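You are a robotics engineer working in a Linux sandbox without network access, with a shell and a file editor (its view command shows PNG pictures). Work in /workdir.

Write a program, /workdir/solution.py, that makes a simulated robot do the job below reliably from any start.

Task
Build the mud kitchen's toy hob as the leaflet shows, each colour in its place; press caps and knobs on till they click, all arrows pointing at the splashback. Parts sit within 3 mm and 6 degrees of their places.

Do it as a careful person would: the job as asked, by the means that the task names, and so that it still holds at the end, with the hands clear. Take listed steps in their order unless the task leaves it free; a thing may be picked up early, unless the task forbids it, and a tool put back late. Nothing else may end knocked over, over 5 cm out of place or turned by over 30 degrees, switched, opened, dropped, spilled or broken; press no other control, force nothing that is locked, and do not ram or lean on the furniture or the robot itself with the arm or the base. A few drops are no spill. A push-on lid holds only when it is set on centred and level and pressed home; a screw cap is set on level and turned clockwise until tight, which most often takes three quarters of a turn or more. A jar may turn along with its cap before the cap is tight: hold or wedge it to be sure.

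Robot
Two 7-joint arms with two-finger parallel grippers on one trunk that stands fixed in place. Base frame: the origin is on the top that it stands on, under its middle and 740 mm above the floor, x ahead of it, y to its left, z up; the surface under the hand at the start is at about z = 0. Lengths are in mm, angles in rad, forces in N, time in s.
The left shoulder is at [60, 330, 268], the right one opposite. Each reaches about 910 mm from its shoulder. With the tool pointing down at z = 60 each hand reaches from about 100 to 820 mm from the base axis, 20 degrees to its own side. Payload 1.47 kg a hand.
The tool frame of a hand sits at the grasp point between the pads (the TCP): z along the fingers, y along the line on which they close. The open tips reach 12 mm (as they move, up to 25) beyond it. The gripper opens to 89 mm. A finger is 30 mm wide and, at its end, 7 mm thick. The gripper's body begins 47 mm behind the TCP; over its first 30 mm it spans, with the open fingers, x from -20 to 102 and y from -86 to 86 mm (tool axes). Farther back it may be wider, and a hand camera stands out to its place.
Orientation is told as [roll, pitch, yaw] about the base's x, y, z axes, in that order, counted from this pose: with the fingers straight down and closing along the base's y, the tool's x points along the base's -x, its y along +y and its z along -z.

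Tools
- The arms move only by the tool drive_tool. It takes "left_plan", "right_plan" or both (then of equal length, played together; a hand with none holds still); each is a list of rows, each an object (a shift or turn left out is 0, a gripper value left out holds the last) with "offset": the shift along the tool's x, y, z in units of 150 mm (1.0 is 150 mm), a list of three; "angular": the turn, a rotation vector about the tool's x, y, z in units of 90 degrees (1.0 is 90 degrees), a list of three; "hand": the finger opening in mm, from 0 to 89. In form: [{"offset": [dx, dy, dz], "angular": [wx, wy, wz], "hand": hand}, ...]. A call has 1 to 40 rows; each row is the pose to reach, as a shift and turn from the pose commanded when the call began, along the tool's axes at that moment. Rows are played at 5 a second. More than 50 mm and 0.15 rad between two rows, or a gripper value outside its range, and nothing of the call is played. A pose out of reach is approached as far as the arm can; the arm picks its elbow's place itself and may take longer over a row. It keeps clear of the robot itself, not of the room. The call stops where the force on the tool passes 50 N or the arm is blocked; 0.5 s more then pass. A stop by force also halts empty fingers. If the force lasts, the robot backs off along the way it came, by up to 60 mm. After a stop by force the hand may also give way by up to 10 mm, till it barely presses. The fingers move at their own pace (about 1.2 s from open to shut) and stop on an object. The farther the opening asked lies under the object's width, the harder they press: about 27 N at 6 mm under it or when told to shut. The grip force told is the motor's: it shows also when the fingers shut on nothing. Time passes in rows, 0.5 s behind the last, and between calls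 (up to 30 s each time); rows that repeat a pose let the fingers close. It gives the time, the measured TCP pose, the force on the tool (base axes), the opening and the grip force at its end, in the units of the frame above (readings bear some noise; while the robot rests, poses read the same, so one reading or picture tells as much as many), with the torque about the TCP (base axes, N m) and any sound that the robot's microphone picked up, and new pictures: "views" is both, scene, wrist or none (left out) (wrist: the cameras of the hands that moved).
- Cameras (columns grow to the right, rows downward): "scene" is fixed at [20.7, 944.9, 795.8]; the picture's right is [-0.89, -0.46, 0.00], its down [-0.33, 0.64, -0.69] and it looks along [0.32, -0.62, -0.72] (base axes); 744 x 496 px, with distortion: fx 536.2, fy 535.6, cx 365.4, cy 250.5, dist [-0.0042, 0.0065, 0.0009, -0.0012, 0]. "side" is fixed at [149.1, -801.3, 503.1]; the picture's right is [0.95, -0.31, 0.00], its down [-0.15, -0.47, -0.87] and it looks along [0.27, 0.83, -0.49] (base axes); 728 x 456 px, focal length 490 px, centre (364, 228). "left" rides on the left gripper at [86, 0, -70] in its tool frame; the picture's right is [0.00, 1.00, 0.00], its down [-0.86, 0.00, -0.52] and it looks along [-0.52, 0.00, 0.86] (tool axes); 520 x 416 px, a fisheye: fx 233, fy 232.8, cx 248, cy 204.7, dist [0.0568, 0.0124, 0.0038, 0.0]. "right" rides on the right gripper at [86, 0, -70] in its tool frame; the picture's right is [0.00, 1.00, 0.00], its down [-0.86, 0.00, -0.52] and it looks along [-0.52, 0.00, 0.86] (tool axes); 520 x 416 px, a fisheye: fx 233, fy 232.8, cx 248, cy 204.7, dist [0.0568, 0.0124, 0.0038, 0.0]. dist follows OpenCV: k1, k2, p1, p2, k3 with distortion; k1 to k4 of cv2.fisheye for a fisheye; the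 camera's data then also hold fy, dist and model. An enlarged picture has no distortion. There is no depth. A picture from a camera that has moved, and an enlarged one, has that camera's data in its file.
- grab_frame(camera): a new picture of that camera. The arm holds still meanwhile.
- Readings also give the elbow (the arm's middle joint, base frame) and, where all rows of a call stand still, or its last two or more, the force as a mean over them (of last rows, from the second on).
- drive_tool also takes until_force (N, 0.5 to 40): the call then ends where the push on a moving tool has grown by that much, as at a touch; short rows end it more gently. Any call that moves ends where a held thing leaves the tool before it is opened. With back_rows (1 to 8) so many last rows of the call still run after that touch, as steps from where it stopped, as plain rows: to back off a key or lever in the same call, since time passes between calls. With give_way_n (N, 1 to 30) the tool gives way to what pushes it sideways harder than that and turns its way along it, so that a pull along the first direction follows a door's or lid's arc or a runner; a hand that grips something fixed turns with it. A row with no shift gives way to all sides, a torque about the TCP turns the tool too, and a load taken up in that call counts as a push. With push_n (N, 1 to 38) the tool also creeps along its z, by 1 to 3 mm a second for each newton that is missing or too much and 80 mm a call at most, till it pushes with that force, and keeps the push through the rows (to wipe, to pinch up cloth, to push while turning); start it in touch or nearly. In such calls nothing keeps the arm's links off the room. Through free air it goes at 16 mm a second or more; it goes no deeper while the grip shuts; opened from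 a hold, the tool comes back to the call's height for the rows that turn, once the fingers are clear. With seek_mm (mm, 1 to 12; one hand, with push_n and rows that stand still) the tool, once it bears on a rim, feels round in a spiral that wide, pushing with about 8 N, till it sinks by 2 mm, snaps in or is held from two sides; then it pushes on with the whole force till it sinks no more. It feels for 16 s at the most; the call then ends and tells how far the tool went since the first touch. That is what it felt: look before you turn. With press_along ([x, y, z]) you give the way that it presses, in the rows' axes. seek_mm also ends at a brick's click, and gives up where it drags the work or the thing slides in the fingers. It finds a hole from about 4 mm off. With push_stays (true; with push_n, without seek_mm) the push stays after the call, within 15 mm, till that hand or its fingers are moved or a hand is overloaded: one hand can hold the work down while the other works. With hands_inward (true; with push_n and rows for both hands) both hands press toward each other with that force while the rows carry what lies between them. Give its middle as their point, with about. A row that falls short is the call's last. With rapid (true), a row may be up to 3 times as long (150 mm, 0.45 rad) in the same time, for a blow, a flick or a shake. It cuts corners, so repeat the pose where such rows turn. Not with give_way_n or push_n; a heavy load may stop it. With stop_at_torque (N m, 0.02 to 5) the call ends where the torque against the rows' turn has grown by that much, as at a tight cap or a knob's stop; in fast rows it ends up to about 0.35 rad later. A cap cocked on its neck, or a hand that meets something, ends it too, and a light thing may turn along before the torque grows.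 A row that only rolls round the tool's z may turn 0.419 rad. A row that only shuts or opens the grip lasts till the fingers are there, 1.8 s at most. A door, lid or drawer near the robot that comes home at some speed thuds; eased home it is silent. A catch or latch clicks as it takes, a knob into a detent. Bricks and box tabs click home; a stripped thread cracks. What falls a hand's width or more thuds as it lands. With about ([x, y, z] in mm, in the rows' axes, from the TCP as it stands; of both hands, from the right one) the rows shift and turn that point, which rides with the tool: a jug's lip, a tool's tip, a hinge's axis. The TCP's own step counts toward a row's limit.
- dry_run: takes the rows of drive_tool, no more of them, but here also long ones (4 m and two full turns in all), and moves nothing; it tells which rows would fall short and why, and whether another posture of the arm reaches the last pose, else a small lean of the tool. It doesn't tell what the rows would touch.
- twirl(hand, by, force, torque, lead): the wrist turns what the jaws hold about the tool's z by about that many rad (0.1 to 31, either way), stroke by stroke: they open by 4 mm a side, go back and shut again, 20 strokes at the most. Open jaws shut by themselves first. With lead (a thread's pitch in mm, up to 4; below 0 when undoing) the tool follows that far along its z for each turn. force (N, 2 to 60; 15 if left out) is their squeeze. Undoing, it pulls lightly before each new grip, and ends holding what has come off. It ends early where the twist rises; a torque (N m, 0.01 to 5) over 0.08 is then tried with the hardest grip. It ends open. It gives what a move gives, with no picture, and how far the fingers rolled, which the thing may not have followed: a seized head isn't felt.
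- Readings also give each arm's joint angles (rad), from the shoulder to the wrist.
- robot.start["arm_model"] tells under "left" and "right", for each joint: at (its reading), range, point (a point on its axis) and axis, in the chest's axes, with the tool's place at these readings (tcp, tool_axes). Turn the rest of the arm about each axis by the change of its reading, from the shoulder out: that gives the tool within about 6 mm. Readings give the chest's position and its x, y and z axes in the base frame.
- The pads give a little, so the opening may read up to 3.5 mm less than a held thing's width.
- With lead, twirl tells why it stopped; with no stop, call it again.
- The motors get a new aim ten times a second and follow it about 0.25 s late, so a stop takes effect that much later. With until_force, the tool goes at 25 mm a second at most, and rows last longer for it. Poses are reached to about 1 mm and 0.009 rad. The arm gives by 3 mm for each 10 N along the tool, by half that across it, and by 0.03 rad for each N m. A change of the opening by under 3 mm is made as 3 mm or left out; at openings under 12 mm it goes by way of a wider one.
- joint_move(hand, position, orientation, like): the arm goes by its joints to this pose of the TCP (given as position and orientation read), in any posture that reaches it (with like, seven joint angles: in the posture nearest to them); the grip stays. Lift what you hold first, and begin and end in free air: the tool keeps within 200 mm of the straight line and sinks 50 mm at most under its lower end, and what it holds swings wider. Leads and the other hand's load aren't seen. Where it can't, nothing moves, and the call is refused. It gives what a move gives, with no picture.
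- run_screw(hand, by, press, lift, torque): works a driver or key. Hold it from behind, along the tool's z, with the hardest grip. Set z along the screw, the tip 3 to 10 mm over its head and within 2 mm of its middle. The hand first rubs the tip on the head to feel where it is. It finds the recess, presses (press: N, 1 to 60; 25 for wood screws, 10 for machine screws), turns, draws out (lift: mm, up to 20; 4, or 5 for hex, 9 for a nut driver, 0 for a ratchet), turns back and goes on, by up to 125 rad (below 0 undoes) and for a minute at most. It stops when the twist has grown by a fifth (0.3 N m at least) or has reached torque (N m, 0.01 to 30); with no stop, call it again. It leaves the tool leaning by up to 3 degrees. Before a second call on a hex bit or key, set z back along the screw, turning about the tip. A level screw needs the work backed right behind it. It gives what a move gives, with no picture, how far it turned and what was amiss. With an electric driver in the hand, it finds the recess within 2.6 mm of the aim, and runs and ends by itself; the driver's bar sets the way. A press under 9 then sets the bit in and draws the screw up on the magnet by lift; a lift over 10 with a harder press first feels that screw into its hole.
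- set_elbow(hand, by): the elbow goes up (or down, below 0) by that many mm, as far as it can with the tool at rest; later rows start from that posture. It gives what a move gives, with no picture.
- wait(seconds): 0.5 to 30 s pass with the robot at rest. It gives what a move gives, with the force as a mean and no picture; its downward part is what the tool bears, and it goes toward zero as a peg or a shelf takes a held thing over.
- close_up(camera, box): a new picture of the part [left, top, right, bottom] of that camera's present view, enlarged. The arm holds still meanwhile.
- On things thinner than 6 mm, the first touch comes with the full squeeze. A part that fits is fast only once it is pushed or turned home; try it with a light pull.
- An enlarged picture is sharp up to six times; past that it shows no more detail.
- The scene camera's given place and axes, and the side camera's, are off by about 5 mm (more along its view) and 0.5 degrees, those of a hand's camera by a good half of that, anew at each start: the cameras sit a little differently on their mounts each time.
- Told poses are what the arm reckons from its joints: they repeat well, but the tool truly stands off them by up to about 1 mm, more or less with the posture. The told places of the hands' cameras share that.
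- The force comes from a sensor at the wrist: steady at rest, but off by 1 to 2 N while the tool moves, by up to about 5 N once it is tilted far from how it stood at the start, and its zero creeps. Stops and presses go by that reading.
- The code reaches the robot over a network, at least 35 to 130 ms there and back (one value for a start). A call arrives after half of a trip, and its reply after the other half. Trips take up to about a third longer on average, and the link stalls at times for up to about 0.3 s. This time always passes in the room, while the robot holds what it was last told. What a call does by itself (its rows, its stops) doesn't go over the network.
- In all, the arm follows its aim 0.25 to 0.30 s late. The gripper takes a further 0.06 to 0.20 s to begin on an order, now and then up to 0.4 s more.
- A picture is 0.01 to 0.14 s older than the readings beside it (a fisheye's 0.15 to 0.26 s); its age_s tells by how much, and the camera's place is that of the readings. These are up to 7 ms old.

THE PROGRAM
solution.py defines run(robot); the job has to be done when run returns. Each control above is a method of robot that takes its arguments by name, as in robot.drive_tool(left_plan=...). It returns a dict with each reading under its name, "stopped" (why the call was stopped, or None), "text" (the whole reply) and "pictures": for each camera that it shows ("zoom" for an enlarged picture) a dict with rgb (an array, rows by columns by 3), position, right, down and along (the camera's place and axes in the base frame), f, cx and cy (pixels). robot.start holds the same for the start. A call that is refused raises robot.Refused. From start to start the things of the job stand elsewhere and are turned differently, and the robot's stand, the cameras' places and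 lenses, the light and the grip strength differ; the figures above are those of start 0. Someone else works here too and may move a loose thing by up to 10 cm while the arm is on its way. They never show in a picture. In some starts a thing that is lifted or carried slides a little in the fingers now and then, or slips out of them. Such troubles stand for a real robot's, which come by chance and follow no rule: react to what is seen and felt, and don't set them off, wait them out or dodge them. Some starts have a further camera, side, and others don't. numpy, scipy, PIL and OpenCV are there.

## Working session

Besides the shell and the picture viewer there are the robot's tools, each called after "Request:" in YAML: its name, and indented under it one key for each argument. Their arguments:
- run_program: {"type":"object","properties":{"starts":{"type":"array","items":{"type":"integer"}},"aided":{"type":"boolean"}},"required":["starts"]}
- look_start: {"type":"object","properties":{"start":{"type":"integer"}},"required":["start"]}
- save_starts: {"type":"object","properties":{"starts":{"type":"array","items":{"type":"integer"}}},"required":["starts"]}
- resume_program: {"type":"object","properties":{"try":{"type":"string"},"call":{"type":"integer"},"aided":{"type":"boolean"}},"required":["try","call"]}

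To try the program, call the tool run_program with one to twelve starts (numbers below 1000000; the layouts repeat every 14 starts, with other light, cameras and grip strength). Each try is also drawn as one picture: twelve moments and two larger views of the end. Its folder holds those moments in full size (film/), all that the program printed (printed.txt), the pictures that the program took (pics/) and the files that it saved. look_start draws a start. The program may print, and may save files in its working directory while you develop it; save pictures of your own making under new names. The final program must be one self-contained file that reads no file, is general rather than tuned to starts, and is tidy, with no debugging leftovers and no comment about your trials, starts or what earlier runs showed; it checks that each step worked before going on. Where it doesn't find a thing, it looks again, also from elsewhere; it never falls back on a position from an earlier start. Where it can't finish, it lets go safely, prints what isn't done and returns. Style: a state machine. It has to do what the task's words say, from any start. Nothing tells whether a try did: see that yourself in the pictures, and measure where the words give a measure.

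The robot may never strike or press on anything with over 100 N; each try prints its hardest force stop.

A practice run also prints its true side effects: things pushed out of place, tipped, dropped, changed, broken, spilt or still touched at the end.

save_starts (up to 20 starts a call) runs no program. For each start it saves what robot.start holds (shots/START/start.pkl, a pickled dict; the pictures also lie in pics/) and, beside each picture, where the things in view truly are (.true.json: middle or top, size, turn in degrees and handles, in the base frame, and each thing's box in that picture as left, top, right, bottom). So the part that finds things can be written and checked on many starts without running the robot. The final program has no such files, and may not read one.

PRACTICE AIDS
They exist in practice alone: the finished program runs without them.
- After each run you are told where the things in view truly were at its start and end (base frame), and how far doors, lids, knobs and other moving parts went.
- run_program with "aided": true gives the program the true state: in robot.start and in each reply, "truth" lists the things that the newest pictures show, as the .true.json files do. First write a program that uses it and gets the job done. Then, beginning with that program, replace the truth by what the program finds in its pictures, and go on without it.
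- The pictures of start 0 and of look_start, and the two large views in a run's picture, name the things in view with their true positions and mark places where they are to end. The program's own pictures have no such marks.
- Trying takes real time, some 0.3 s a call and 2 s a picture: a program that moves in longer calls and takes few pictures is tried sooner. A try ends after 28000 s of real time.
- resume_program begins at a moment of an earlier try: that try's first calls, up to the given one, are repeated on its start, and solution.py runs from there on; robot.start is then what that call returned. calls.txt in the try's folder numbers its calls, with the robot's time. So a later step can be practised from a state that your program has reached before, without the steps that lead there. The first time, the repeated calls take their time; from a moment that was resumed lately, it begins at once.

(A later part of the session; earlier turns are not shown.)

```bash
cd /workdir; grep -v ^zoom $(ls -d runs/* | tail -1)/log.txt | cut -c1-200
```

```text
go left [400 143 120] err [-0.1 -0.6 -0.3] [ 0.0017 -0.001   0.0054] F [-0.2, 0.3, 0.1] gap 88.7 0.1 None t 6.3 0.9
(0, 0, 0) 0 [-0.2 -0.1  0.2] [0.001, 0.002, -2.091] 7.1
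(0, 0, 0) 0 [-0.1 -0.1  0.2] [0.001, 0.002, -2.091] 8.0
(0, 0, 0) 0 [-0.1 -0.1  0.2] [0.001, 0.002, -2.091] 8.8
(0, 0, 0) 4 [-0.1 -0.1  0.2] [0.001, 0.002, -2.091] 10.4
(0, 0, 0) 4 [-0.1 -0.1  0.2] [0.001, 0.002, -2.091] 12.0
(0.5, 0, 0) 0 [0.5 0.5 0.1] [0.001, 0.002, -2.089] 12.8
(0.5, 0, 0) 0 [-0.2  0.5  0.1] [0.001, 0.002, -2.091] 13.7
(0.5, 0, 0) 0 [-0.6  0.5  0.1] [0.001, 0.002, -2.091] 14.5
(0.5, 0, 0) 0 [ 0.3 -0.2  0.3] [0.001, 0.002, -2.091] 15.3
(-0.5, 0, 0) 0 [ 0.7 -0.2  0.4] [0.001, 0.002, -2.091] 16.1
(-0.5, 0, 0) 0 [-0.3  0.3  0.2] [0.004, 0.002, -2.091] 16.9
(-0.5, 0, 0) 0 [0.3 0.3 0.1] [0.002, 0.002, -2.091] 17.8
(-0.5, 0, 0) 0 [0.  0.  0.1] [0.002, 0.002, -2.089] 18.6
(0, 0, -10) 0 [0.5 0.4 0.5] [0.002, 0.002, -2.089] 19.6
(0, 0, -10) 0 [0.5 0.6 0.4] [0.002, 0.002, -2.091] 20.6
(0, 0, -10) 0 [0.4 0.3 0. ] [0.002, 0.002, -2.091] 21.6
(0, 0, 10) 4 [ 0.5  0.3 -0.2] [0.002, 0.002, -2.091] 23.4
(0, 0, 10) 4 [ 0.5 -0.1  0.3] [0.002, 0.002, -2.091] 25.3
(0, 0, 10) 4 [0.5 0.3 0.5] [0.004, 0.002, -2.091] 27.1
(10, 10, 0) 4 [0.5 0.4 0.2] [0.002, 0.002, -2.091] 29.1
(-10, -10, 0) 4 [0.4 0.4 0.3] [0.002, 0.002, -2.091] 30.9
(10, 10, 0) 4 [ 0.2 -0.4  0. ] [0.002, 0.002, -2.091] 32.7
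(-10, -10, 0) 4 [0.3 0.3 0.1] [0.002, 0.002, -2.091] 34.5
(10, 10, 0) 4 [-0.4  0.  -0.1] [0.002, 0.002, -2.091] 36.3
(-10, -10, 0) 4 [0.4 0.1 0.1] [0.002, 0.002, -2.091] 38.2
wait [0.3 0.1 0.1] [0.002, 0.002, -2.091]
wait [0.3 0.1 0.1] [0.002, 0.002, -2.091]
wait [0.3 0.1 0.1] [0.002, 0.002, -2.091]
wait [0.3 0.1 0.1] [0.002, 0.002, -2.091]
go left [400 143 150] err [-0.3  0.4  0.3] [-0.002  -0.002  -0.0016] F [0.1, 0.2, -0.2] gap 88.7 0.1 None t 47.4 2.6
go left [400 143 150] err [ 0.  -0.1 -0.4] [-0.002   0.005  -0.0002] F [0.1, -0.2, 0.0] gap 88.7 0.0 None t 51.9 2.6
go left [400 143 150] err [ 0.4 -0.3  0. ] [ 2.900e-03 -4.000e-04 -8.102e-01] F [0.1, 0.1, 0.1] gap 88.7 0.0 None t 56.2 2.8
go left [400 143 150] err [ 0.4 -0.3  0.1] [ 2.6000e-03  3.2000e-03 -2.9066e+00] F [0.0, -0.1, 0.0] gap 88.7 0.1 None t 57.6 0.6
go left [330 400 150] err [ 7.040e+01 -2.573e+02  1.000e-01] [ 2.6000e-03  3.2000e-03 -2.9066e+00] F [0.0, 0.0, -0.2] gap 88.7 0.0 None t 58.4 0.8
go left [200 650 150] err [-0.8 -0.7 -0.5] [-0.0016  0.0032  0.0054] F [-0.1, 0.2, 0.0] gap 88.7 0.1 None t 63.4 2.5
go left [200 650  33] err [-1.4 -0.7 -1.5] [-0.0046 -0.002   0.0034] F [0.0, -0.3, 0.0] gap 88.7 0.0 None t 66.6 2.3
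go left [200 650   0] err [ 0.2  1.5 12.9] [-0.0032 -0.0016 -0.0056] F [-0.2, -0.1, -0.2] gap 88.7 0.1 stopped in row 12 (left hand): the force on the tool changed by as much as was asked; the command
TIP 89 [200.1, 651.3, 12.9] [-0.1, 0.0, 0.0] 88.7
go left [200 650  33] err [-0.3 -1.1  0. ] [0.0055 0.0015 0.0034] F [0.1, -0.1, -0.1] gap 69.9 0.2 None t 72.9 1.7
go left [200 650   0] err [-0.5  0.  19.2] [0.0055 0.0015 0.0034] F [-0.1, -0.2, 0.4] gap 69.9 0.0 stopped in row 9 (left hand): the force on the tool changed by as much as was asked; the commanded po
TIP 70 [199.5, 649.8, 19.3] [0.2, 0.0, 0.5] 69.9
go left [200 650  33] err [ 0.  -0.2 -0.4] [-0.0024 -0.0021 -0.0056] F [0.2, -0.1, -0.3] gap 58.0 0.1 None t 78.4 1.6
go left [200 650   0] err [ 0.1  0.1 22. ] [-0.0024 -0.0021 -0.0056] F [0.1, -0.3, 0.4] gap 58.0 0.0 stopped in row 8 (left hand): the force on the tool changed by as much as was asked; the commanded 
TIP 58 [200.1, 650.2, 22.0] [-0.2, -0.1, 0.3] 58.0
go left [200 650  33] err [ 0.1  0.1 -0.5] [-0.0029 -0.003   0.0034] F [0.0, 0.0, -0.4] gap 48.1 0.1 None t 83.7 1.7
go left [200 650   0] err [ 0.2  0.  23.6] [0.     0.     0.0034] F [0.0, 0.1, 0.1] gap 48.1 0.1 stopped in row 7 (left hand): the force on the tool changed by as much as was asked; the commanded pose
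TIP 48 [200.1, 650.0, 23.6] [0.4, 0.0, 0.0] 48.1
go left [200 650  33] err [0.2 0.1 0.1] [0.     0.     0.0034] F [0.0, 0.1, -0.5] gap 40.9 0.1 None t 88.8 1.6
go left [200 650   0] err [ 0.2  0.3 24.3] [0.     0.     0.0034] F [0.1, -0.3, 0.6] gap 40.9 0.1 stopped in row 6 (left hand): the force on the tool changed by as much as was asked; the commanded pos
TIP 41 [200.2, 650.3, 24.3] [0.0, 0.1, -0.1] 40.9
go left [200 650  33] err [-0.1 -0.1 -0.7] [ 0.      0.     -0.0056] F [0.3, 0.1, -0.2] gap 31.9 0.0 None t 93.8 1.6
go left [200 650   0] err [-0.4 -0.3 25. ] [ 0.      0.     -0.0056] F [-0.2, -0.2, 0.1] gap 31.9 0.0 stopped in row 6 (left hand): the force on the tool changed by as much as was asked; the commanded
TIP 32 [199.7, 649.8, 25.0] [0.0, 0.0, -0.2] 31.9
go left [200 650  33] err [ 0.9  0.1 -0.2] [0.     0.     0.0034] F [-0.4, -0.1, -0.2] gap 20.0 0.0 None t 98.8 1.8
go left [200 650   0] err [ 0.   0.2 25.4] [0.     0.     0.0034] F [0.1, 0.1, 0.3] gap 20.0 0.2 stopped in row 6 (left hand): the force on the tool changed by as much as was asked; the commanded pose
TIP 20 [200.0, 650.1, 25.4] [0.0, 0.0, 0.2] 20.0
go left [200 650  33] err [-0.1 -0.3 -0.1] [ 0.      0.     -0.0056] F [0.1, 0.0, -0.3] gap 11.6 0.0 None t 103.7 1.6
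go left [200 650   0] err [ 0.2  0.1 25.5] [ 0.      0.     -0.0056] F [-0.1, -0.1, -0.1] gap 11.6 0.2 stopped in row 6 (left hand): the force on the tool changed by as much as was asked; the commande
TIP 12 [200.2, 650.1, 25.5] [0.1, -0.1, -0.3] 11.6
go left [200 650  33] err [-0.3 -0.2  0.2] [0.     0.     0.0034] F [0.1, -0.1, -0.1] gap 0.0 21.4 None t 108.5 1.6
go left [200 650   0] err [-0.4  0.1 24.5] [0.     0.     0.0034] F [-0.2, -0.3, 0.7] gap 0.0 21.7 stopped in row 6 (left hand): the force on the tool changed by as much as was asked; the commanded po
TIP 0 [199.6, 650.1, 24.5] [-0.2, -0.2, 0.4] 0.0
go left [200 650 100] err [-0.2 -0.6  0.3] [ 0.0017 -0.001   0.0034] F [0.0, 0.1, 0.1] gap 0.0 21.6 None t 112.5 0.7
```

```bash
cd /workdir; cat > dev/geo.py <<'E'
import numpy as np
import cv2
from scipy import ndimage
from scipy.spatial import ConvexHull
from scipy.spatial.transform import Rotation


# ---------------------------------------------------------------- poses

def frame(position=(0, 0, 0), rotvec=(0, 0, 0)):
    pose = np.eye(4)
    pose[:3, :3] = Rotation.from_rotvec(np.array(rotvec, float)).as_matrix()
    pose[:3, 3] = position
    return pose


def flat(x, y, z=0.0, yaw=0.0):
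    return frame((x, y, z), (0, 0, yaw))


def inverse(pose):
    return np.linalg.inv(pose)


def carry(pose, points):
    return np.asarray(points, float) @ pose[:3, :3].T + pose[:3, 3]


def yaw_of(pose):
    return np.arctan2(pose[1, 0], pose[0, 0])


def rotvec_of(pose):
    return Rotation.from_matrix(pose[:3, :3]).as_rotvec()


def wrap(angle, period=2 * np.pi):
    return (angle + period / 2) % period - period / 2


def unit(vectors):
    return vectors / np.maximum(np.linalg.norm(vectors, axis=-1, keepdims=True), 1e-9)


# ---------------------------------------------------------------- shapes

class Solid:
    """A convex piece of one paint. A sunk one (a hole) shows through the face above it."""

    def __init__(self, paint, points, sunk=0.0):
        self.paint, self.points, self.sunk = paint, np.array(points, float), sunk
        hull = ConvexHull(self.points)
        self.planes = np.unique(hull.equations.round(5), axis=0)
        self.middle = self.points.mean(0)
        self.radius = np.linalg.norm(self.points - self.middle, axis=1).max()
        face, corner = np.nonzero(hull.neighbors > np.arange(len(hull.neighbors))[:, None])
        self.edges = hull.simplices[face[:, None], (corner[:, None] + [1, 2]) % 3]
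        self.beside = hull.equations[face], hull.equations[hull.neighbors[face, corner]]

    def hit(self, eye, rays):
        """How far each ray runs till it meets the solid."""
        depth = np.full(len(rays), np.inf)
        to_middle = self.middle - eye
        near = np.nonzero(to_middle @ to_middle - (rays @ to_middle) ** 2 < self.radius ** 2)[0]
        if len(near):
            slope = rays[near] @ self.planes[:, :3].T
            slope[np.abs(slope) < 1e-9] = 1e-9
            run = -(self.planes[:, :3] @ eye + self.planes[:, 3]) / slope
            enter = np.where(slope < 0, run, -np.inf).max(1)
            leave = np.where(slope > 0, run, np.inf).min(1)
            depth[near] = np.where((enter < leave) & (enter > 0), enter - self.sunk, np.inf)
        return depth

    def outline(self, eye, spacing):
        """Points on the contour as seen from eye, with the contour's outward direction."""
        first, second = (planes[:, :3] @ eye + planes[:, 3] > 0 for planes in self.beside)
        ends = self.points[self.edges[first != second]]
        if not len(ends):
            return np.zeros((0, 3)), np.zeros((0, 3)), np.zeros((0, 3))
        along = ends[:, 1] - ends[:, 0]
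        seen = np.linalg.norm(unit(ends[:, 1] - eye) - unit(ends[:, 0] - eye), axis=1)
        bounds = np.concatenate([[0], np.cumsum(seen)])
        marks = np.arange(min(spacing, bounds[-1]) / 2, bounds[-1], spacing)
        edge = np.searchsorted(bounds, marks, side="right") - 1
        share = (marks - bounds[edge]) / seen[edge]
        points = ends[edge, 0] + along[edge] * share[:, None]
        self.last = self.edges[first != second][edge], share
        outward = unit(np.cross(along[edge], points - eye))
        outward *= np.sign(np.sum(outward * (points - self.middle), 1))[:, None]
        return points, unit(along[edge]), outward


def block(paint, xs, ys, zs, sunk=0.0):
    return Solid(paint, [(x, y, z) for x in xs for y in ys for z in zs], sunk)


def turned(paint, profile, x=0.0, y=0.0, sunk=0.0, sides=32):
    """A solid of revolution from (radius, height) pairs."""
    angles = np.arange(sides) * 2 * np.pi / sides
    return Solid(paint, [(x + r * np.cos(a), y + r * np.sin(a), z)
                         for r, z in profile for a in angles], sunk)


# ---------------------------------------------------------------- pictures

class View:
    """A picture with its camera. The camera's frame is right, down, along."""

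    def __init__(self, picture, mount=np.eye(4)):
        self.rgb = np.asarray(picture["rgb"], np.float32)
        self.told = np.eye(4)
        axes = np.column_stack([picture[name] for name in ("right", "down", "along")])
        self.told[:3, :3] = Rotation.from_matrix(axes).as_matrix()
        self.told[:3, 3] = picture["position"]
        self.pose = self.told @ mount
        self.focal = np.array([picture["f"], picture.get("fy", picture["f"])])
        self.centre = np.array([picture["cx"], picture["cy"]]) - PIXEL_ORIGIN
        self.fisheye = picture.get("model") == "fisheye"
        self.dist = picture.get("dist")

    @property
    def eye(self):
        return self.pose[:3, 3]

    def project(self, points, pose=None):
        local = carry(inverse(self.pose if pose is None else pose), points)
        across = np.maximum(np.linalg.norm(local[..., :2], axis=-1), 1e-9)
        angle = np.minimum(np.arctan2(across, local[..., 2]), 1.5)
        if self.fisheye:
            spread = angle * np.polyval([*self.dist[::-1], 1.0], angle ** 2)
        else:
            spread = np.tan(angle)
        return local[..., :2] * (spread / across)[..., None] * self.focal + self.centre

    def holds(self, pixels, margin=1.0):
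        size = np.array(self.rgb.shape[1::-1])
        inside = np.all((pixels >= margin) & (pixels <= size - 1 - margin), axis=-1)
        if self.fisheye:
            inside &= np.linalg.norm((pixels - self.centre) / self.focal, axis=-1) < IMAGE_CIRCLE
        return inside

    def colours(self, pixels):
        grid = np.asarray(pixels, np.float32)
        return cv2.remap(self.rgb, grid[..., 0], grid[..., 1], cv2.INTER_LINEAR,
                         borderMode=cv2.BORDER_REPLICATE)


PIXEL_ORIGIN = 0.0
IMAGE_CIRCLE = 1.12
E
cat > dev/util.py <<'E'
import json,glob,os,sys
import numpy as np,cv2
from PIL import Image
np.set_printoptions(precision=2,suppress=True,linewidth=170)
def load(path):
    path=path.replace('.png','').replace('.json','')
    d=json.load(open(path+'.json')); d['rgb']=np.array(Image.open(path+'.png').convert('RGB')); return d
def rundir(n): return glob.glob(f'/workdir/runs/{n:03d}_*')[0]
def pic(n,k,cam='*'): return load(glob.glob(f'{rundir(n)}/pics/{k:03d}_{cam}.png')[0])
def save(a,f='/tmp/a.png'): Image.fromarray(np.clip(a,0,255).astype(np.uint8)).save(f)
def grid(ims,cols):
    h=max(i.shape[0] for i in ims);w=max(i.shape[1] for i in ims)
    m=np.zeros((h*((len(ims)+cols-1)//cols),w*cols,3),np.uint8)
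    for k,i in enumerate(ims): m[(k//cols)*h:(k//cols)*h+i.shape[0],(k%cols)*w:(k%cols)*w+i.shape[1]]=np.clip(i,0,255)
    return m
E
cd dev; python3 - <<'E'
from geo import *; from util import *
v=View(pic(2,6))
u,w=np.meshgrid(np.arange(160,-160,-.5),np.arange(175,-175,-.5),indexing='ij')
P=carry(flat(398,143,0,np.radians(1)),np.stack([u,w,u*0+30],-1))
im=v.colours(v.project(P))
g=im.mean(2); lab,n=ndimage.label(g<115)
for k,s in enumerate(ndimage.find_objects(lab)):
    m=lab==k+1
    if 100<m.sum()<20000: print(m.sum(),u[m].mean().round(1),w[m].mean().round(1),np.ptp(u[m]),np.ptp(w[m]))
save(im)
# is the zoom consistent with the fisheye?
from scipy.optimize import least_squares
for n,a,bs in((4,15,(16,17,18)),(4,10,(11,13))):
  f=View(pic(n,a))
  for b in bs:
    z=View(pic(n,b)); yy,xx=np.mgrid[40:480:2,40:480:2]; rays=np.stack([(xx-z.centre[0])/z.focal[0],(yy-z.centre[1])/z.focal[1],xx*0+1],-1)*100
    px=f.project(carry(f.pose,rays)); Z=cv2.GaussianBlur(z.rgb,(0,0),3.5)[40:480:2,40:480:2]
    r=least_squares(lambda x:(np.stack([ndimage.map_coordinates(f.rgb[...,c],[px[...,1]+x[1],px[...,0]+x[0]],order=1) for c in range(3)],-1)*x[2]+x[3]-Z).ravel(),[0.01,0.01,1,0],diff_step=None,x_scale=[1,1,.1,10])
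    print(n,b,r.x,z.focal)
E
ls ../runs/006_start0/pics | grep png | tr '\n' ' '
```

```text
15988 129.1 2.0 16.0 287.0
397 103.2 -129.9 11.0 10.5
419 102.4 -28.1 11.0 11.0
454 101.9 28.9 11.5 11.5
495 101.2 130.7 11.5 12.5
8069 61.1 84.6 42.5 107.5
1558 63.5 -80.2 23.0 25.5
2108 30.3 90.6 8.0 106.5
166 26.7 14.6 4.5 15.0
2397 -31.5 77.6 26.5 31.5
867 -32.3 -79.5 18.5 20.5
395 -75.7 -130.9 10.5 11.0
455 -76.7 28.1 11.5 11.5
415 -76.3 -29.0 11.0 11.0
449 -77.2 129.8 10.5 12.0
544 -116.3 36.8 14.5 17.0
229 -114.9 -31.7 9.5 12.5
234 -115.7 -106.2 11.0 8.5
747 -118.0 113.1 11.5 23.5
4 16 [-0.18  0.26  0.82 -4.37] [1195.2 1195.2]
4 17 [0.01 0.33 0.76 3.56] [1148.9 1148.9]
4 18 [-0.45  0.21  0.81  2.04] [1011.8 1011.8]
4 11 [-0.37 -0.68  0.88  2.61] [1190.9 1190.9]
4 13 [-0.72 -0.55  0.82  3.39] [988. 988.]
000_left.png 000_right.png 000_scene.png 000_side.png 040_left.png 041_left.png 042_zoom.png 043_zoom.png 044_zoom.png 045_zoom.png 046_zoom.png 047_zoom.png 048_left.png 050_zoom.png 051_zoom.png 052_zoom.png 053_zoom.png 054_zoom.png 055_zoom.png 056_left.png 057_zoom.png 058_zoom.png 059_zoom.png 060_zoom.png 061_zoom.png 062_zoom.png 068_left.png 072_left.png 076_left.png 080_left.png 084_left.png 088_left.png 092_left.png 095_left.png 099_left.png 
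```

```bash
cd /workdir; cat > dev/build.py <<'E'
import sys,re
mods=sys.argv[1:]
out=[]
for m in mods:
    t=open(f'/workdir/dev/{m}.py').read()
    out.append('\n'.join(l for l in t.split('\n') if not l.endswith('# dev')).strip('\n'))
open('/workdir/solution.py','w').write('\n\n\n'.join(out)+'\n')
E
cat > dev/arm0.py <<'E'
from geo import *  # dev
REST = np.diag([-1.0, 1.0, -1.0])
INNER_RADIUS = 260.0

def tool_pose(position, heading, lean=0.0):
    pose = flat(*position, heading) @ frame(rotvec=(0, lean, 0))
    pose[:3, 1:3] *= -1
    return pose

class Arm:
    def __init__(self, robot, side):
        self.robot, self.side = robot, side
        self.reading = robot.start
        self.shoulder = np.array(robot.start["chest position"]) + robot.start["arm_model"][side]["point"][0]
        self.outward = np.sign(self.shoulder[1])
        self.aim = self.pose
    @property
    def pose(self):
        pose = frame(self.reading[self.side + "_position"])
        pose[:3, :3] = Rotation.from_euler("xyz", self.reading[self.side + "_orientation"]).as_matrix() @ REST
        return pose
    def polar(self, point):
        dx, dy = point[:2] - self.shoulder[:2]
        return np.arctan2(dy, dx), np.hypot(dx, dy)
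    def spot(self, azimuth, radius, z):
        return np.array([self.shoulder[0] + radius * np.cos(azimuth), self.shoulder[1] + radius * np.sin(azimuth), z])
    def stance(self, pose):
        azimuth, _ = self.polar(pose[:3, 3])
        heading = np.arctan2(pose[0, 1], -pose[1, 1])
        return azimuth, wrap(heading - azimuth), np.arcsin(-pose[2, 0])
    def route(self, start, end):
        (az0, turn0, lean0), (az1, turn1, lean1) = self.stance(start), self.stance(end)
        a, b = start[:3, 3], end[:3, 3]
        r0, r1 = self.polar(a)[1], self.polar(b)[1]
        shares = np.linspace(0, 1, 121)
        poses = []
        for t in shares:
            p = a + (b - a) * t
            azimuth, radius = self.polar(p)
            floor = min(r0, INNER_RADIUS) * (1 - t) + min(r1, INNER_RADIUS) * t
            if abs(az1 - az0) > 2.0:
                azimuth, radius = az0 + (az1 - az0) * t, min(radius, 400)
            p = self.spot(azimuth, max(radius, floor), p[2])
            poses.append(tool_pose(p, azimuth + turn0 + (turn1 - turn0) * t, lean0 + (lean1 - lean0) * t))
        keep = [start]
        for now, nxt in zip(poses[1:], poses[2:]):
            d = inverse(keep[-1]) @ nxt
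            if np.linalg.norm(d[:3, 3]) > 45 or np.linalg.norm(rotvec_of(d)) > 0.14:
                keep.append(now)
        return keep[1:] + [end]
    def rows(self, poses, gap=None):
        rows = []
        for pose in poses:
            d = inverse(self.aim) @ pose
            rows.append({"offset": (d[:3, 3] / 150).tolist(), "angular": (rotvec_of(d) / (np.pi / 2)).tolist()})
            if gap is not None: rows[-1]["hand"] = float(gap)
        return rows
    def follow(self, poses, gap=None, hold=0, **options):
        poses = list(poses) + [poses[-1]] * hold
        while poses:
            n = 40
            for k, pose in enumerate(poses[:40]):
                if np.linalg.norm(rotvec_of(inverse(self.aim) @ pose)) > 2.9: n = k; break
            part, poses = poses[:n], poses[n:]
            self.reading = self.robot.drive_tool(**{self.side + "_plan": self.rows(part, gap)}, **options)
            miss = inverse(part[-1]) @ self.pose
            if self.reading["stopped"] or np.linalg.norm(miss[:3, 3]) > 4 or np.linalg.norm(rotvec_of(miss)) > .03:
                self.aim = self.pose
                print('SHORT', self.reading['stopped'], miss[:3,3].round(1), [l for l in self.reading['text'].split('\n') if 'short' in l])
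                return False
            self.aim = part[-1] @ frame(miss[:3, 3] * .3, rotvec_of(miss) * .3)
        return True
    def go(self, pose, gap=None, hold=0, **options):
        return self.follow(self.route(self.aim, pose), gap, hold, **options)
    def line(self, pose, step, gap=None, hold=0, **options):
        d = inverse(self.aim) @ pose
        n = int(max(1, np.ceil(np.linalg.norm(d[:3, 3]) / step), np.ceil(np.linalg.norm(rotvec_of(d)) / .14)))
        return self.follow([self.aim @ frame(d[:3, 3] * k / n, rotvec_of(d) * k / n) for k in range(1, n + 1)], gap, hold, **options)
    def unwind(self, azimuth, radius, z, turn):
        pose = tool_pose(self.spot(azimuth, radius, z), azimuth + turn)
        s = -self.outward
        self.reading = self.robot.joint_move(hand=self.side, position=pose[:3, 3].tolist(),
            orientation=Rotation.from_matrix(pose[:3, :3] @ REST).as_euler("xyz").tolist(),
            like=[float(v) for v in (s * azimuth, -0.3, 0, 2.2, 0, 1.25, -s * turn)])
        self.aim = pose
    def picture(self):
        self.last = self.robot.grab_frame(camera=self.side)["pictures"][self.side]
        return View(self.last)
    def zoom(self, points, margin=8):
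        v = View(self.robot.start['pictures'][self.side])
        p0 = frame(self.robot.start[self.side + "_position"]); p0[:3,:3] = Rotation.from_euler("xyz", self.robot.start[self.side + "_orientation"]).as_matrix() @ REST
        px = v.project(np.array(points, float), self.pose @ inverse(p0) @ v.told)
        lo, hi = np.maximum(px.min(0) - margin, 0), np.minimum(px.max(0) + margin, [520, 416])
        return View(self.robot.close_up(camera=self.side, box=[int(k) for k in (*lo, *hi)])["pictures"]["zoom"])
def cube(c, h): return [np.array(c) + np.array([a, b, d]) * h for a in (-1, 1) for b in (-1, 1) for d in (-1, 1)]
E
cat > dev/e1.py <<'E'
import sys
def run(robot):
    sys.stdout=open('log.txt','w',buffering=1)
    L,R=Arm(robot,'left'),Arm(robot,'right')
    rad=np.radians
    L.unwind(rad(60),350,280,0); print(L.reading['left_joint angles'])
    R.unwind(rad(10),350,280,rad(60)); print(R.reading['right_joint angles'])
    side=View(robot.start['pictures']['side'])
    P=np.array([300,-400,280.]); d=P-side.eye; a=np.arctan2(d[1],d[0])
    def shot():
        px=side.project(np.array(cube(P+[0,0,60],np.array([85,30,95])))); 
        robot.close_up(camera='side',box=[int(k) for k in (*np.maximum(px.min(0),0),*px.max(0))])
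    for g in (89,55,12):
        R.go(tool_pose(P,a),gap=g,hold=6); shot(); R.picture()
    R.go(tool_pose(P,a-np.pi/2),gap=55,hold=6); shot()
    print('tool',a)
    def around(arm,c,h,turns,z,back=0):
        for t in turns:
            hd=arm.polar(np.array(c))[0]+rad(t)
            arm.go(tool_pose([c[0]+back*np.cos(hd),c[1]+back*np.sin(hd),z],hd),gap=89,hold=2); arm.picture(); arm.zoom(cube(c,np.array(h)))
            print(c,t,arm.reading[arm.side+'_joint angles'])
    around(R,[454,-337,41],[140,50,35],(-100,-10,80),230)
    around(R,[403,-193,24],[95,55,24],(-110,0,110),190)
    R.go(tool_pose(R.spot(rad(-90),300,300),rad(-90)))
    around(L,[398,143,33],[150,150,10],(-135,-45,45,135),230)
    around(L,[366,223,45],[20,20,20],(-120,0,120),110,10)
    around(L,[282,178,45],[20,20,22],(-120,0,120),120,10)
    around(L,[527,143,30],[20,150,2],(-90,90),160,0)
    L.go(tool_pose([350,300,150],0))
    around(L,[283,345,15],[22,22,20],(-120,0,120),100,10)
    around(L,[345,390,7],[22,22,10],(-120,0,120),100,10)
    around(L,[225,445,4],[22,22,5],(-120,0,120),100,10)
    around(L,[316,686,7],[30,30,8],(-120,0,120),100,10)
    around(L,[391,583,6],[145,24,6],(-120,-30,60),170,10)
    L.go(tool_pose([400,143,280],rad(-150)),hold=2); L.picture()
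    L.go(tool_pose([400,143,280],rad(-150),rad(-20)),hold=2); L.picture()
    L.go(tool_pose([520,143,330],rad(-120)),hold=2); L.picture()
    L.go(tool_pose([520,143,330],rad(90)),hold=2); L.picture()
E
python3 dev/build.py geo arm0 e1
```

```text
(no output)
```

Request:
run_program:
  starts: [0]
  aided: true

```text
start 0: the program ran to its end; ended at 226 s after 135 calls; force stops 0; side effects: none; picture: runs/007_start0/film.png
truly, at the start (base frame, mm): toy hob board middle [398.0, 143.0, 33.0], turned -89.0 degrees; red burner ring middle [515.0, -74.0, 7.0], turned -99.0 degrees; blue burner ring middle [587.0, 360.0, 7.0], turned 123.0 degrees; yellow burner ring middle [316.0, 686.0, 7.0], turned 176.0 degrees; green burner ring middle [258.0, -141.0, 7.0], turned 122.0 degrees; black pan support middle [450.0, 485.0, 24.0], turned -91.0 degrees; black pan support middle [403.0, -193.0, 24.0], turned -91.0 degrees; white knob panel middle [391.0, 583.0, 6.0], turned 1.0 degrees; red knob collar middle [195.0, -345.0, 4.0], turned -157.0 degrees; blue knob collar middle [92.0, 432.0, 4.0], turned 141.0 degrees; yellow knob collar middle [225.0, 445.0, 4.0], turned 143.0 degrees; green knob collar middle [123.0, -59.0, 4.0], turned 145.0 degrees; teal splashback middle [454.0, -337.0, 41.0], turned 17.0 degrees; black burner cap middle [208.0, 237.0, 7.0], turned -101.0 degrees; black burner cap middle [209.0, 42.0, 7.0], turned -87.0 degrees; black burner cap middle [310.0, -57.0, 7.0], turned -96.0 degrees
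truly, at the end (base frame, mm): toy hob board middle [398.0, 143.0, 33.0], turned -89.0 degrees; red burner ring middle [515.0, -74.0, 7.0], turned -99.0 degrees; blue burner ring middle [587.0, 360.0, 7.0], turned 123.0 degrees; yellow burner ring middle [316.0, 686.0, 7.0], turned 176.0 degrees; green burner ring middle [258.0, -141.0, 7.0], turned 122.0 degrees; black pan support middle [450.0, 485.0, 24.0], turned -91.0 degrees; black pan support middle [403.0, -193.0, 24.0], turned -91.0 degrees; white knob panel middle [391.0, 583.0, 6.0], turned 1.0 degrees; red knob collar middle [195.0, -345.0, 4.0], turned -157.0 degrees; blue knob collar middle [92.0, 432.0, 4.0], turned 141.0 degrees; yellow knob collar middle [225.0, 445.0, 4.0], turned 143.0 degrees; green knob collar middle [123.0, -59.0, 4.0], turned 145.0 degrees; teal splashback middle [454.0, -337.0, 41.0], turned 17.0 degrees; black burner cap middle [208.0, 237.0, 7.0], turned -101.0 degrees; black burner cap middle [209.0, 42.0, 7.0], turned -87.0 degrees; black burner cap middle [310.0, -57.0, 7.0], turned -96.0 degrees
```

```bash
cd /workdir; D=$(ls -d runs/* | tail -1); cut -c1-200 $D/log.txt; ls $D/pics | grep png | sed 's/.png//' | tr '\n' ' '
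```

```text
[-1.014, -0.431, -0.026, 2.307, -0.014, 1.269, 0.012]
[0.195, -0.433, -0.017, 2.311, -0.009, 1.265, -1.037]
tool 1.2111247804610816
[454, -337, 41] -100 [-0.688, -0.309, 0.616, 2.29, 0.197, 1.117, 1.585]
[454, -337, 41] -10 [-0.471, -0.276, 0.419, 2.295, 0.126, 1.101, 0.068]
[454, -337, 41] 80 [-0.25, -0.26, 0.215, 2.299, 0.065, 1.096, -1.45]
[403, -193, 24] -110 [-0.609, -0.487, 0.913, 2.435, 0.435, 1.065, 1.562]
[403, -193, 24] 0 [-0.239, -0.354, 0.586, 2.452, 0.229, 0.998, -0.187]
[403, -193, 24] 110 [0.042, -0.309, 0.319, 2.456, 0.119, 0.981, -2.018]
[398, 143, 33] -135 [0.337, -0.279, 0.155, 2.321, 0.049, 1.1, -2.395]
[398, 143, 33] -45 [0.154, -0.293, 0.321, 2.32, 0.106, 1.103, -0.874]
[398, 143, 33] 45 [-0.099, -0.332, 0.552, 2.32, 0.195, 1.114, 0.616]
[398, 143, 33] 135 [-0.375, -0.41, 0.791, 2.314, 0.318, 1.14, 2.086]
[366, 223, 45] -120 [0.353, -0.316, 0.012, 2.737, 0.005, 0.721, -2.068]
[366, 223, 45] 0 [0.005, -0.276, 0.342, 2.684, 0.143, 0.726, -0.108]
[366, 223, 45] 120 [-0.332, -0.393, 0.674, 2.728, 0.354, 0.759, 1.799]
[282, 178, 45] -120 [0.695, -0.576, -0.07, 2.892, -0.054, 0.827, -2.023]
[282, 178, 45] 0 [0.291, -0.531, 0.335, 2.841, 0.227, 0.822, -0.173]
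[282, 178, 45] 120 [-0.094, -0.731, 0.721, 2.868, 0.574, 0.948, 1.62]
[527, 143, 30] -90 [-0.056, 0.206, 0.459, 2.016, -0.112, 0.946, -1.487]
[527, 143, 30] 90 [0.227, 0.185, 0.161, 2.021, -0.037, 0.937, 1.599]
[283, 345, 15] -120 [0.344, -0.827, -0.483, 3.046, -0.445, 0.913, -1.742]
[283, 345, 15] 0 [-0.035, -0.674, -0.04, 3.014, -0.037, 0.803, 0.028]
[283, 345, 15] 120 [-0.415, -0.806, 0.401, 3.047, 0.37, 0.892, 1.791]
[345, 390, 7] -120 [0.276, -0.463, -0.501, 2.843, -0.328, 0.738, -1.817]
[345, 390, 7] 0 [-0.082, -0.36, -0.138, 2.805, -0.07, 0.695, 0.045]
[345, 390, 7] 120 [-0.452, -0.428, 0.236, 2.854, 0.152, 0.71, 1.953]
[225, 445, 4] -120 [-0.051, -1.07, -0.691, 3.089, -0.672, 1.107, -1.573]
[225, 445, 4] 0 [-0.394, -0.827, -0.283, 3.072, -0.271, 0.899, 0.188]
[225, 445, 4] 120 [-0.784, -0.932, 0.192, 3.124, 0.185, 0.949, 1.927]
[316, 686, 7] -120 [-0.393, 0.093, -0.536, 2.347, 0.07, 0.716, -2.124]
[316, 686, 7] 0 [-0.192, 0.169, -0.761, 2.293, 0.178, 0.731, -0.133]
[316, 686, 7] 120 [0.061, 0.152, -1.03, 2.353, 0.195, 0.716, 1.93]
[391, 583, 6] -120 [0.431, -0.234, -1.028, 2.34, -0.25, 0.937, -1.876]
[391, 583, 6] -30 [0.227, -0.106, -0.855, 2.295, -0.098, 0.923, -0.435]
[391, 583, 6] 60 [0.058, -0.112, -0.721, 2.311, -0.091, 0.92, 1.096]
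000_left 000_right 000_scene 000_side 005_zoom 006_right 009_zoom 010_right 012_zoom 013_right 016_zoom 018_right 019_zoom 022_right 023_zoom 025_right 026_zoom 030_right 031_zoom 034_right 035_zoom 037_right 038_zoom 045_left 046_zoom 049_left 050_zoom 052_left 053_zoom 056_left 057_zoom 061_left 062_zoom 065_left 066_zoom 068_left 069_zoom 073_left 074_zoom 077_left 078_zoom 080_left 081_zoom 085_left 086_zoom 090_left 091_zoom 095_left 096_zoom 098_left 099_zoom 102_left 103_zoom 107_left 108_zoom 110_left 111_zoom 114_left 115_zoom 118_left 119_zoom 122_left 123_zoom 125_left 126_zoom 130_left 131_zoom 133_left 134_zoom 137_left 138_zoom 141_left 143_zoom 145_left 146_zoom 148_left 149_zoom 153_left 155_left 157_left 161_left 
```

```bash
cd /workdir/dev; python3 - <<'E'
from geo import *; from util import *
# rectify side zooms onto the tool's planes
ims=[]
a=1.2111247804610816
for k,hd,ax in ((5,a,1),(9,a,1),(12,a,1),(16,a-np.pi/2,0)):
    v=View(pic(7,k))
    T=flat(300,-400,280,hd); T[:3,1:3]*=-1
    s,z=np.meshgrid(np.arange(-120,120,.6),np.arange(-170,40,.6))
    P=np.stack([s*0-15,s,z],-1) if ax==1 else np.stack([s,s*0+(30 if (T[:3,1]@(v.eye-T[:3,3]))>0 else -30),z],-1)
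    im=np.ascontiguousarray(255*(v.colours(v.project(carry(T,P)))/255)**.6).astype(np.uint8)
    for t in range(-100,101,20): cv2.line(im,(int((t+120)/.6),0),(int((t+120)/.6),350),(255,255,0) if t else (255,0,0),1)
    for t in range(-160,40,20): cv2.line(im,(0,int((t+170)/.6)),(400,int((t+170)/.6)),(255,255,0) if t else (255,0,0),1)
    ims.append(im)
save(grid(ims,2))
save(grid([pic(7,k)['rgb'] for k in (6,10,13,153,157,161)],3),'/tmp/b.png')
E
```

```text
(no output)
```

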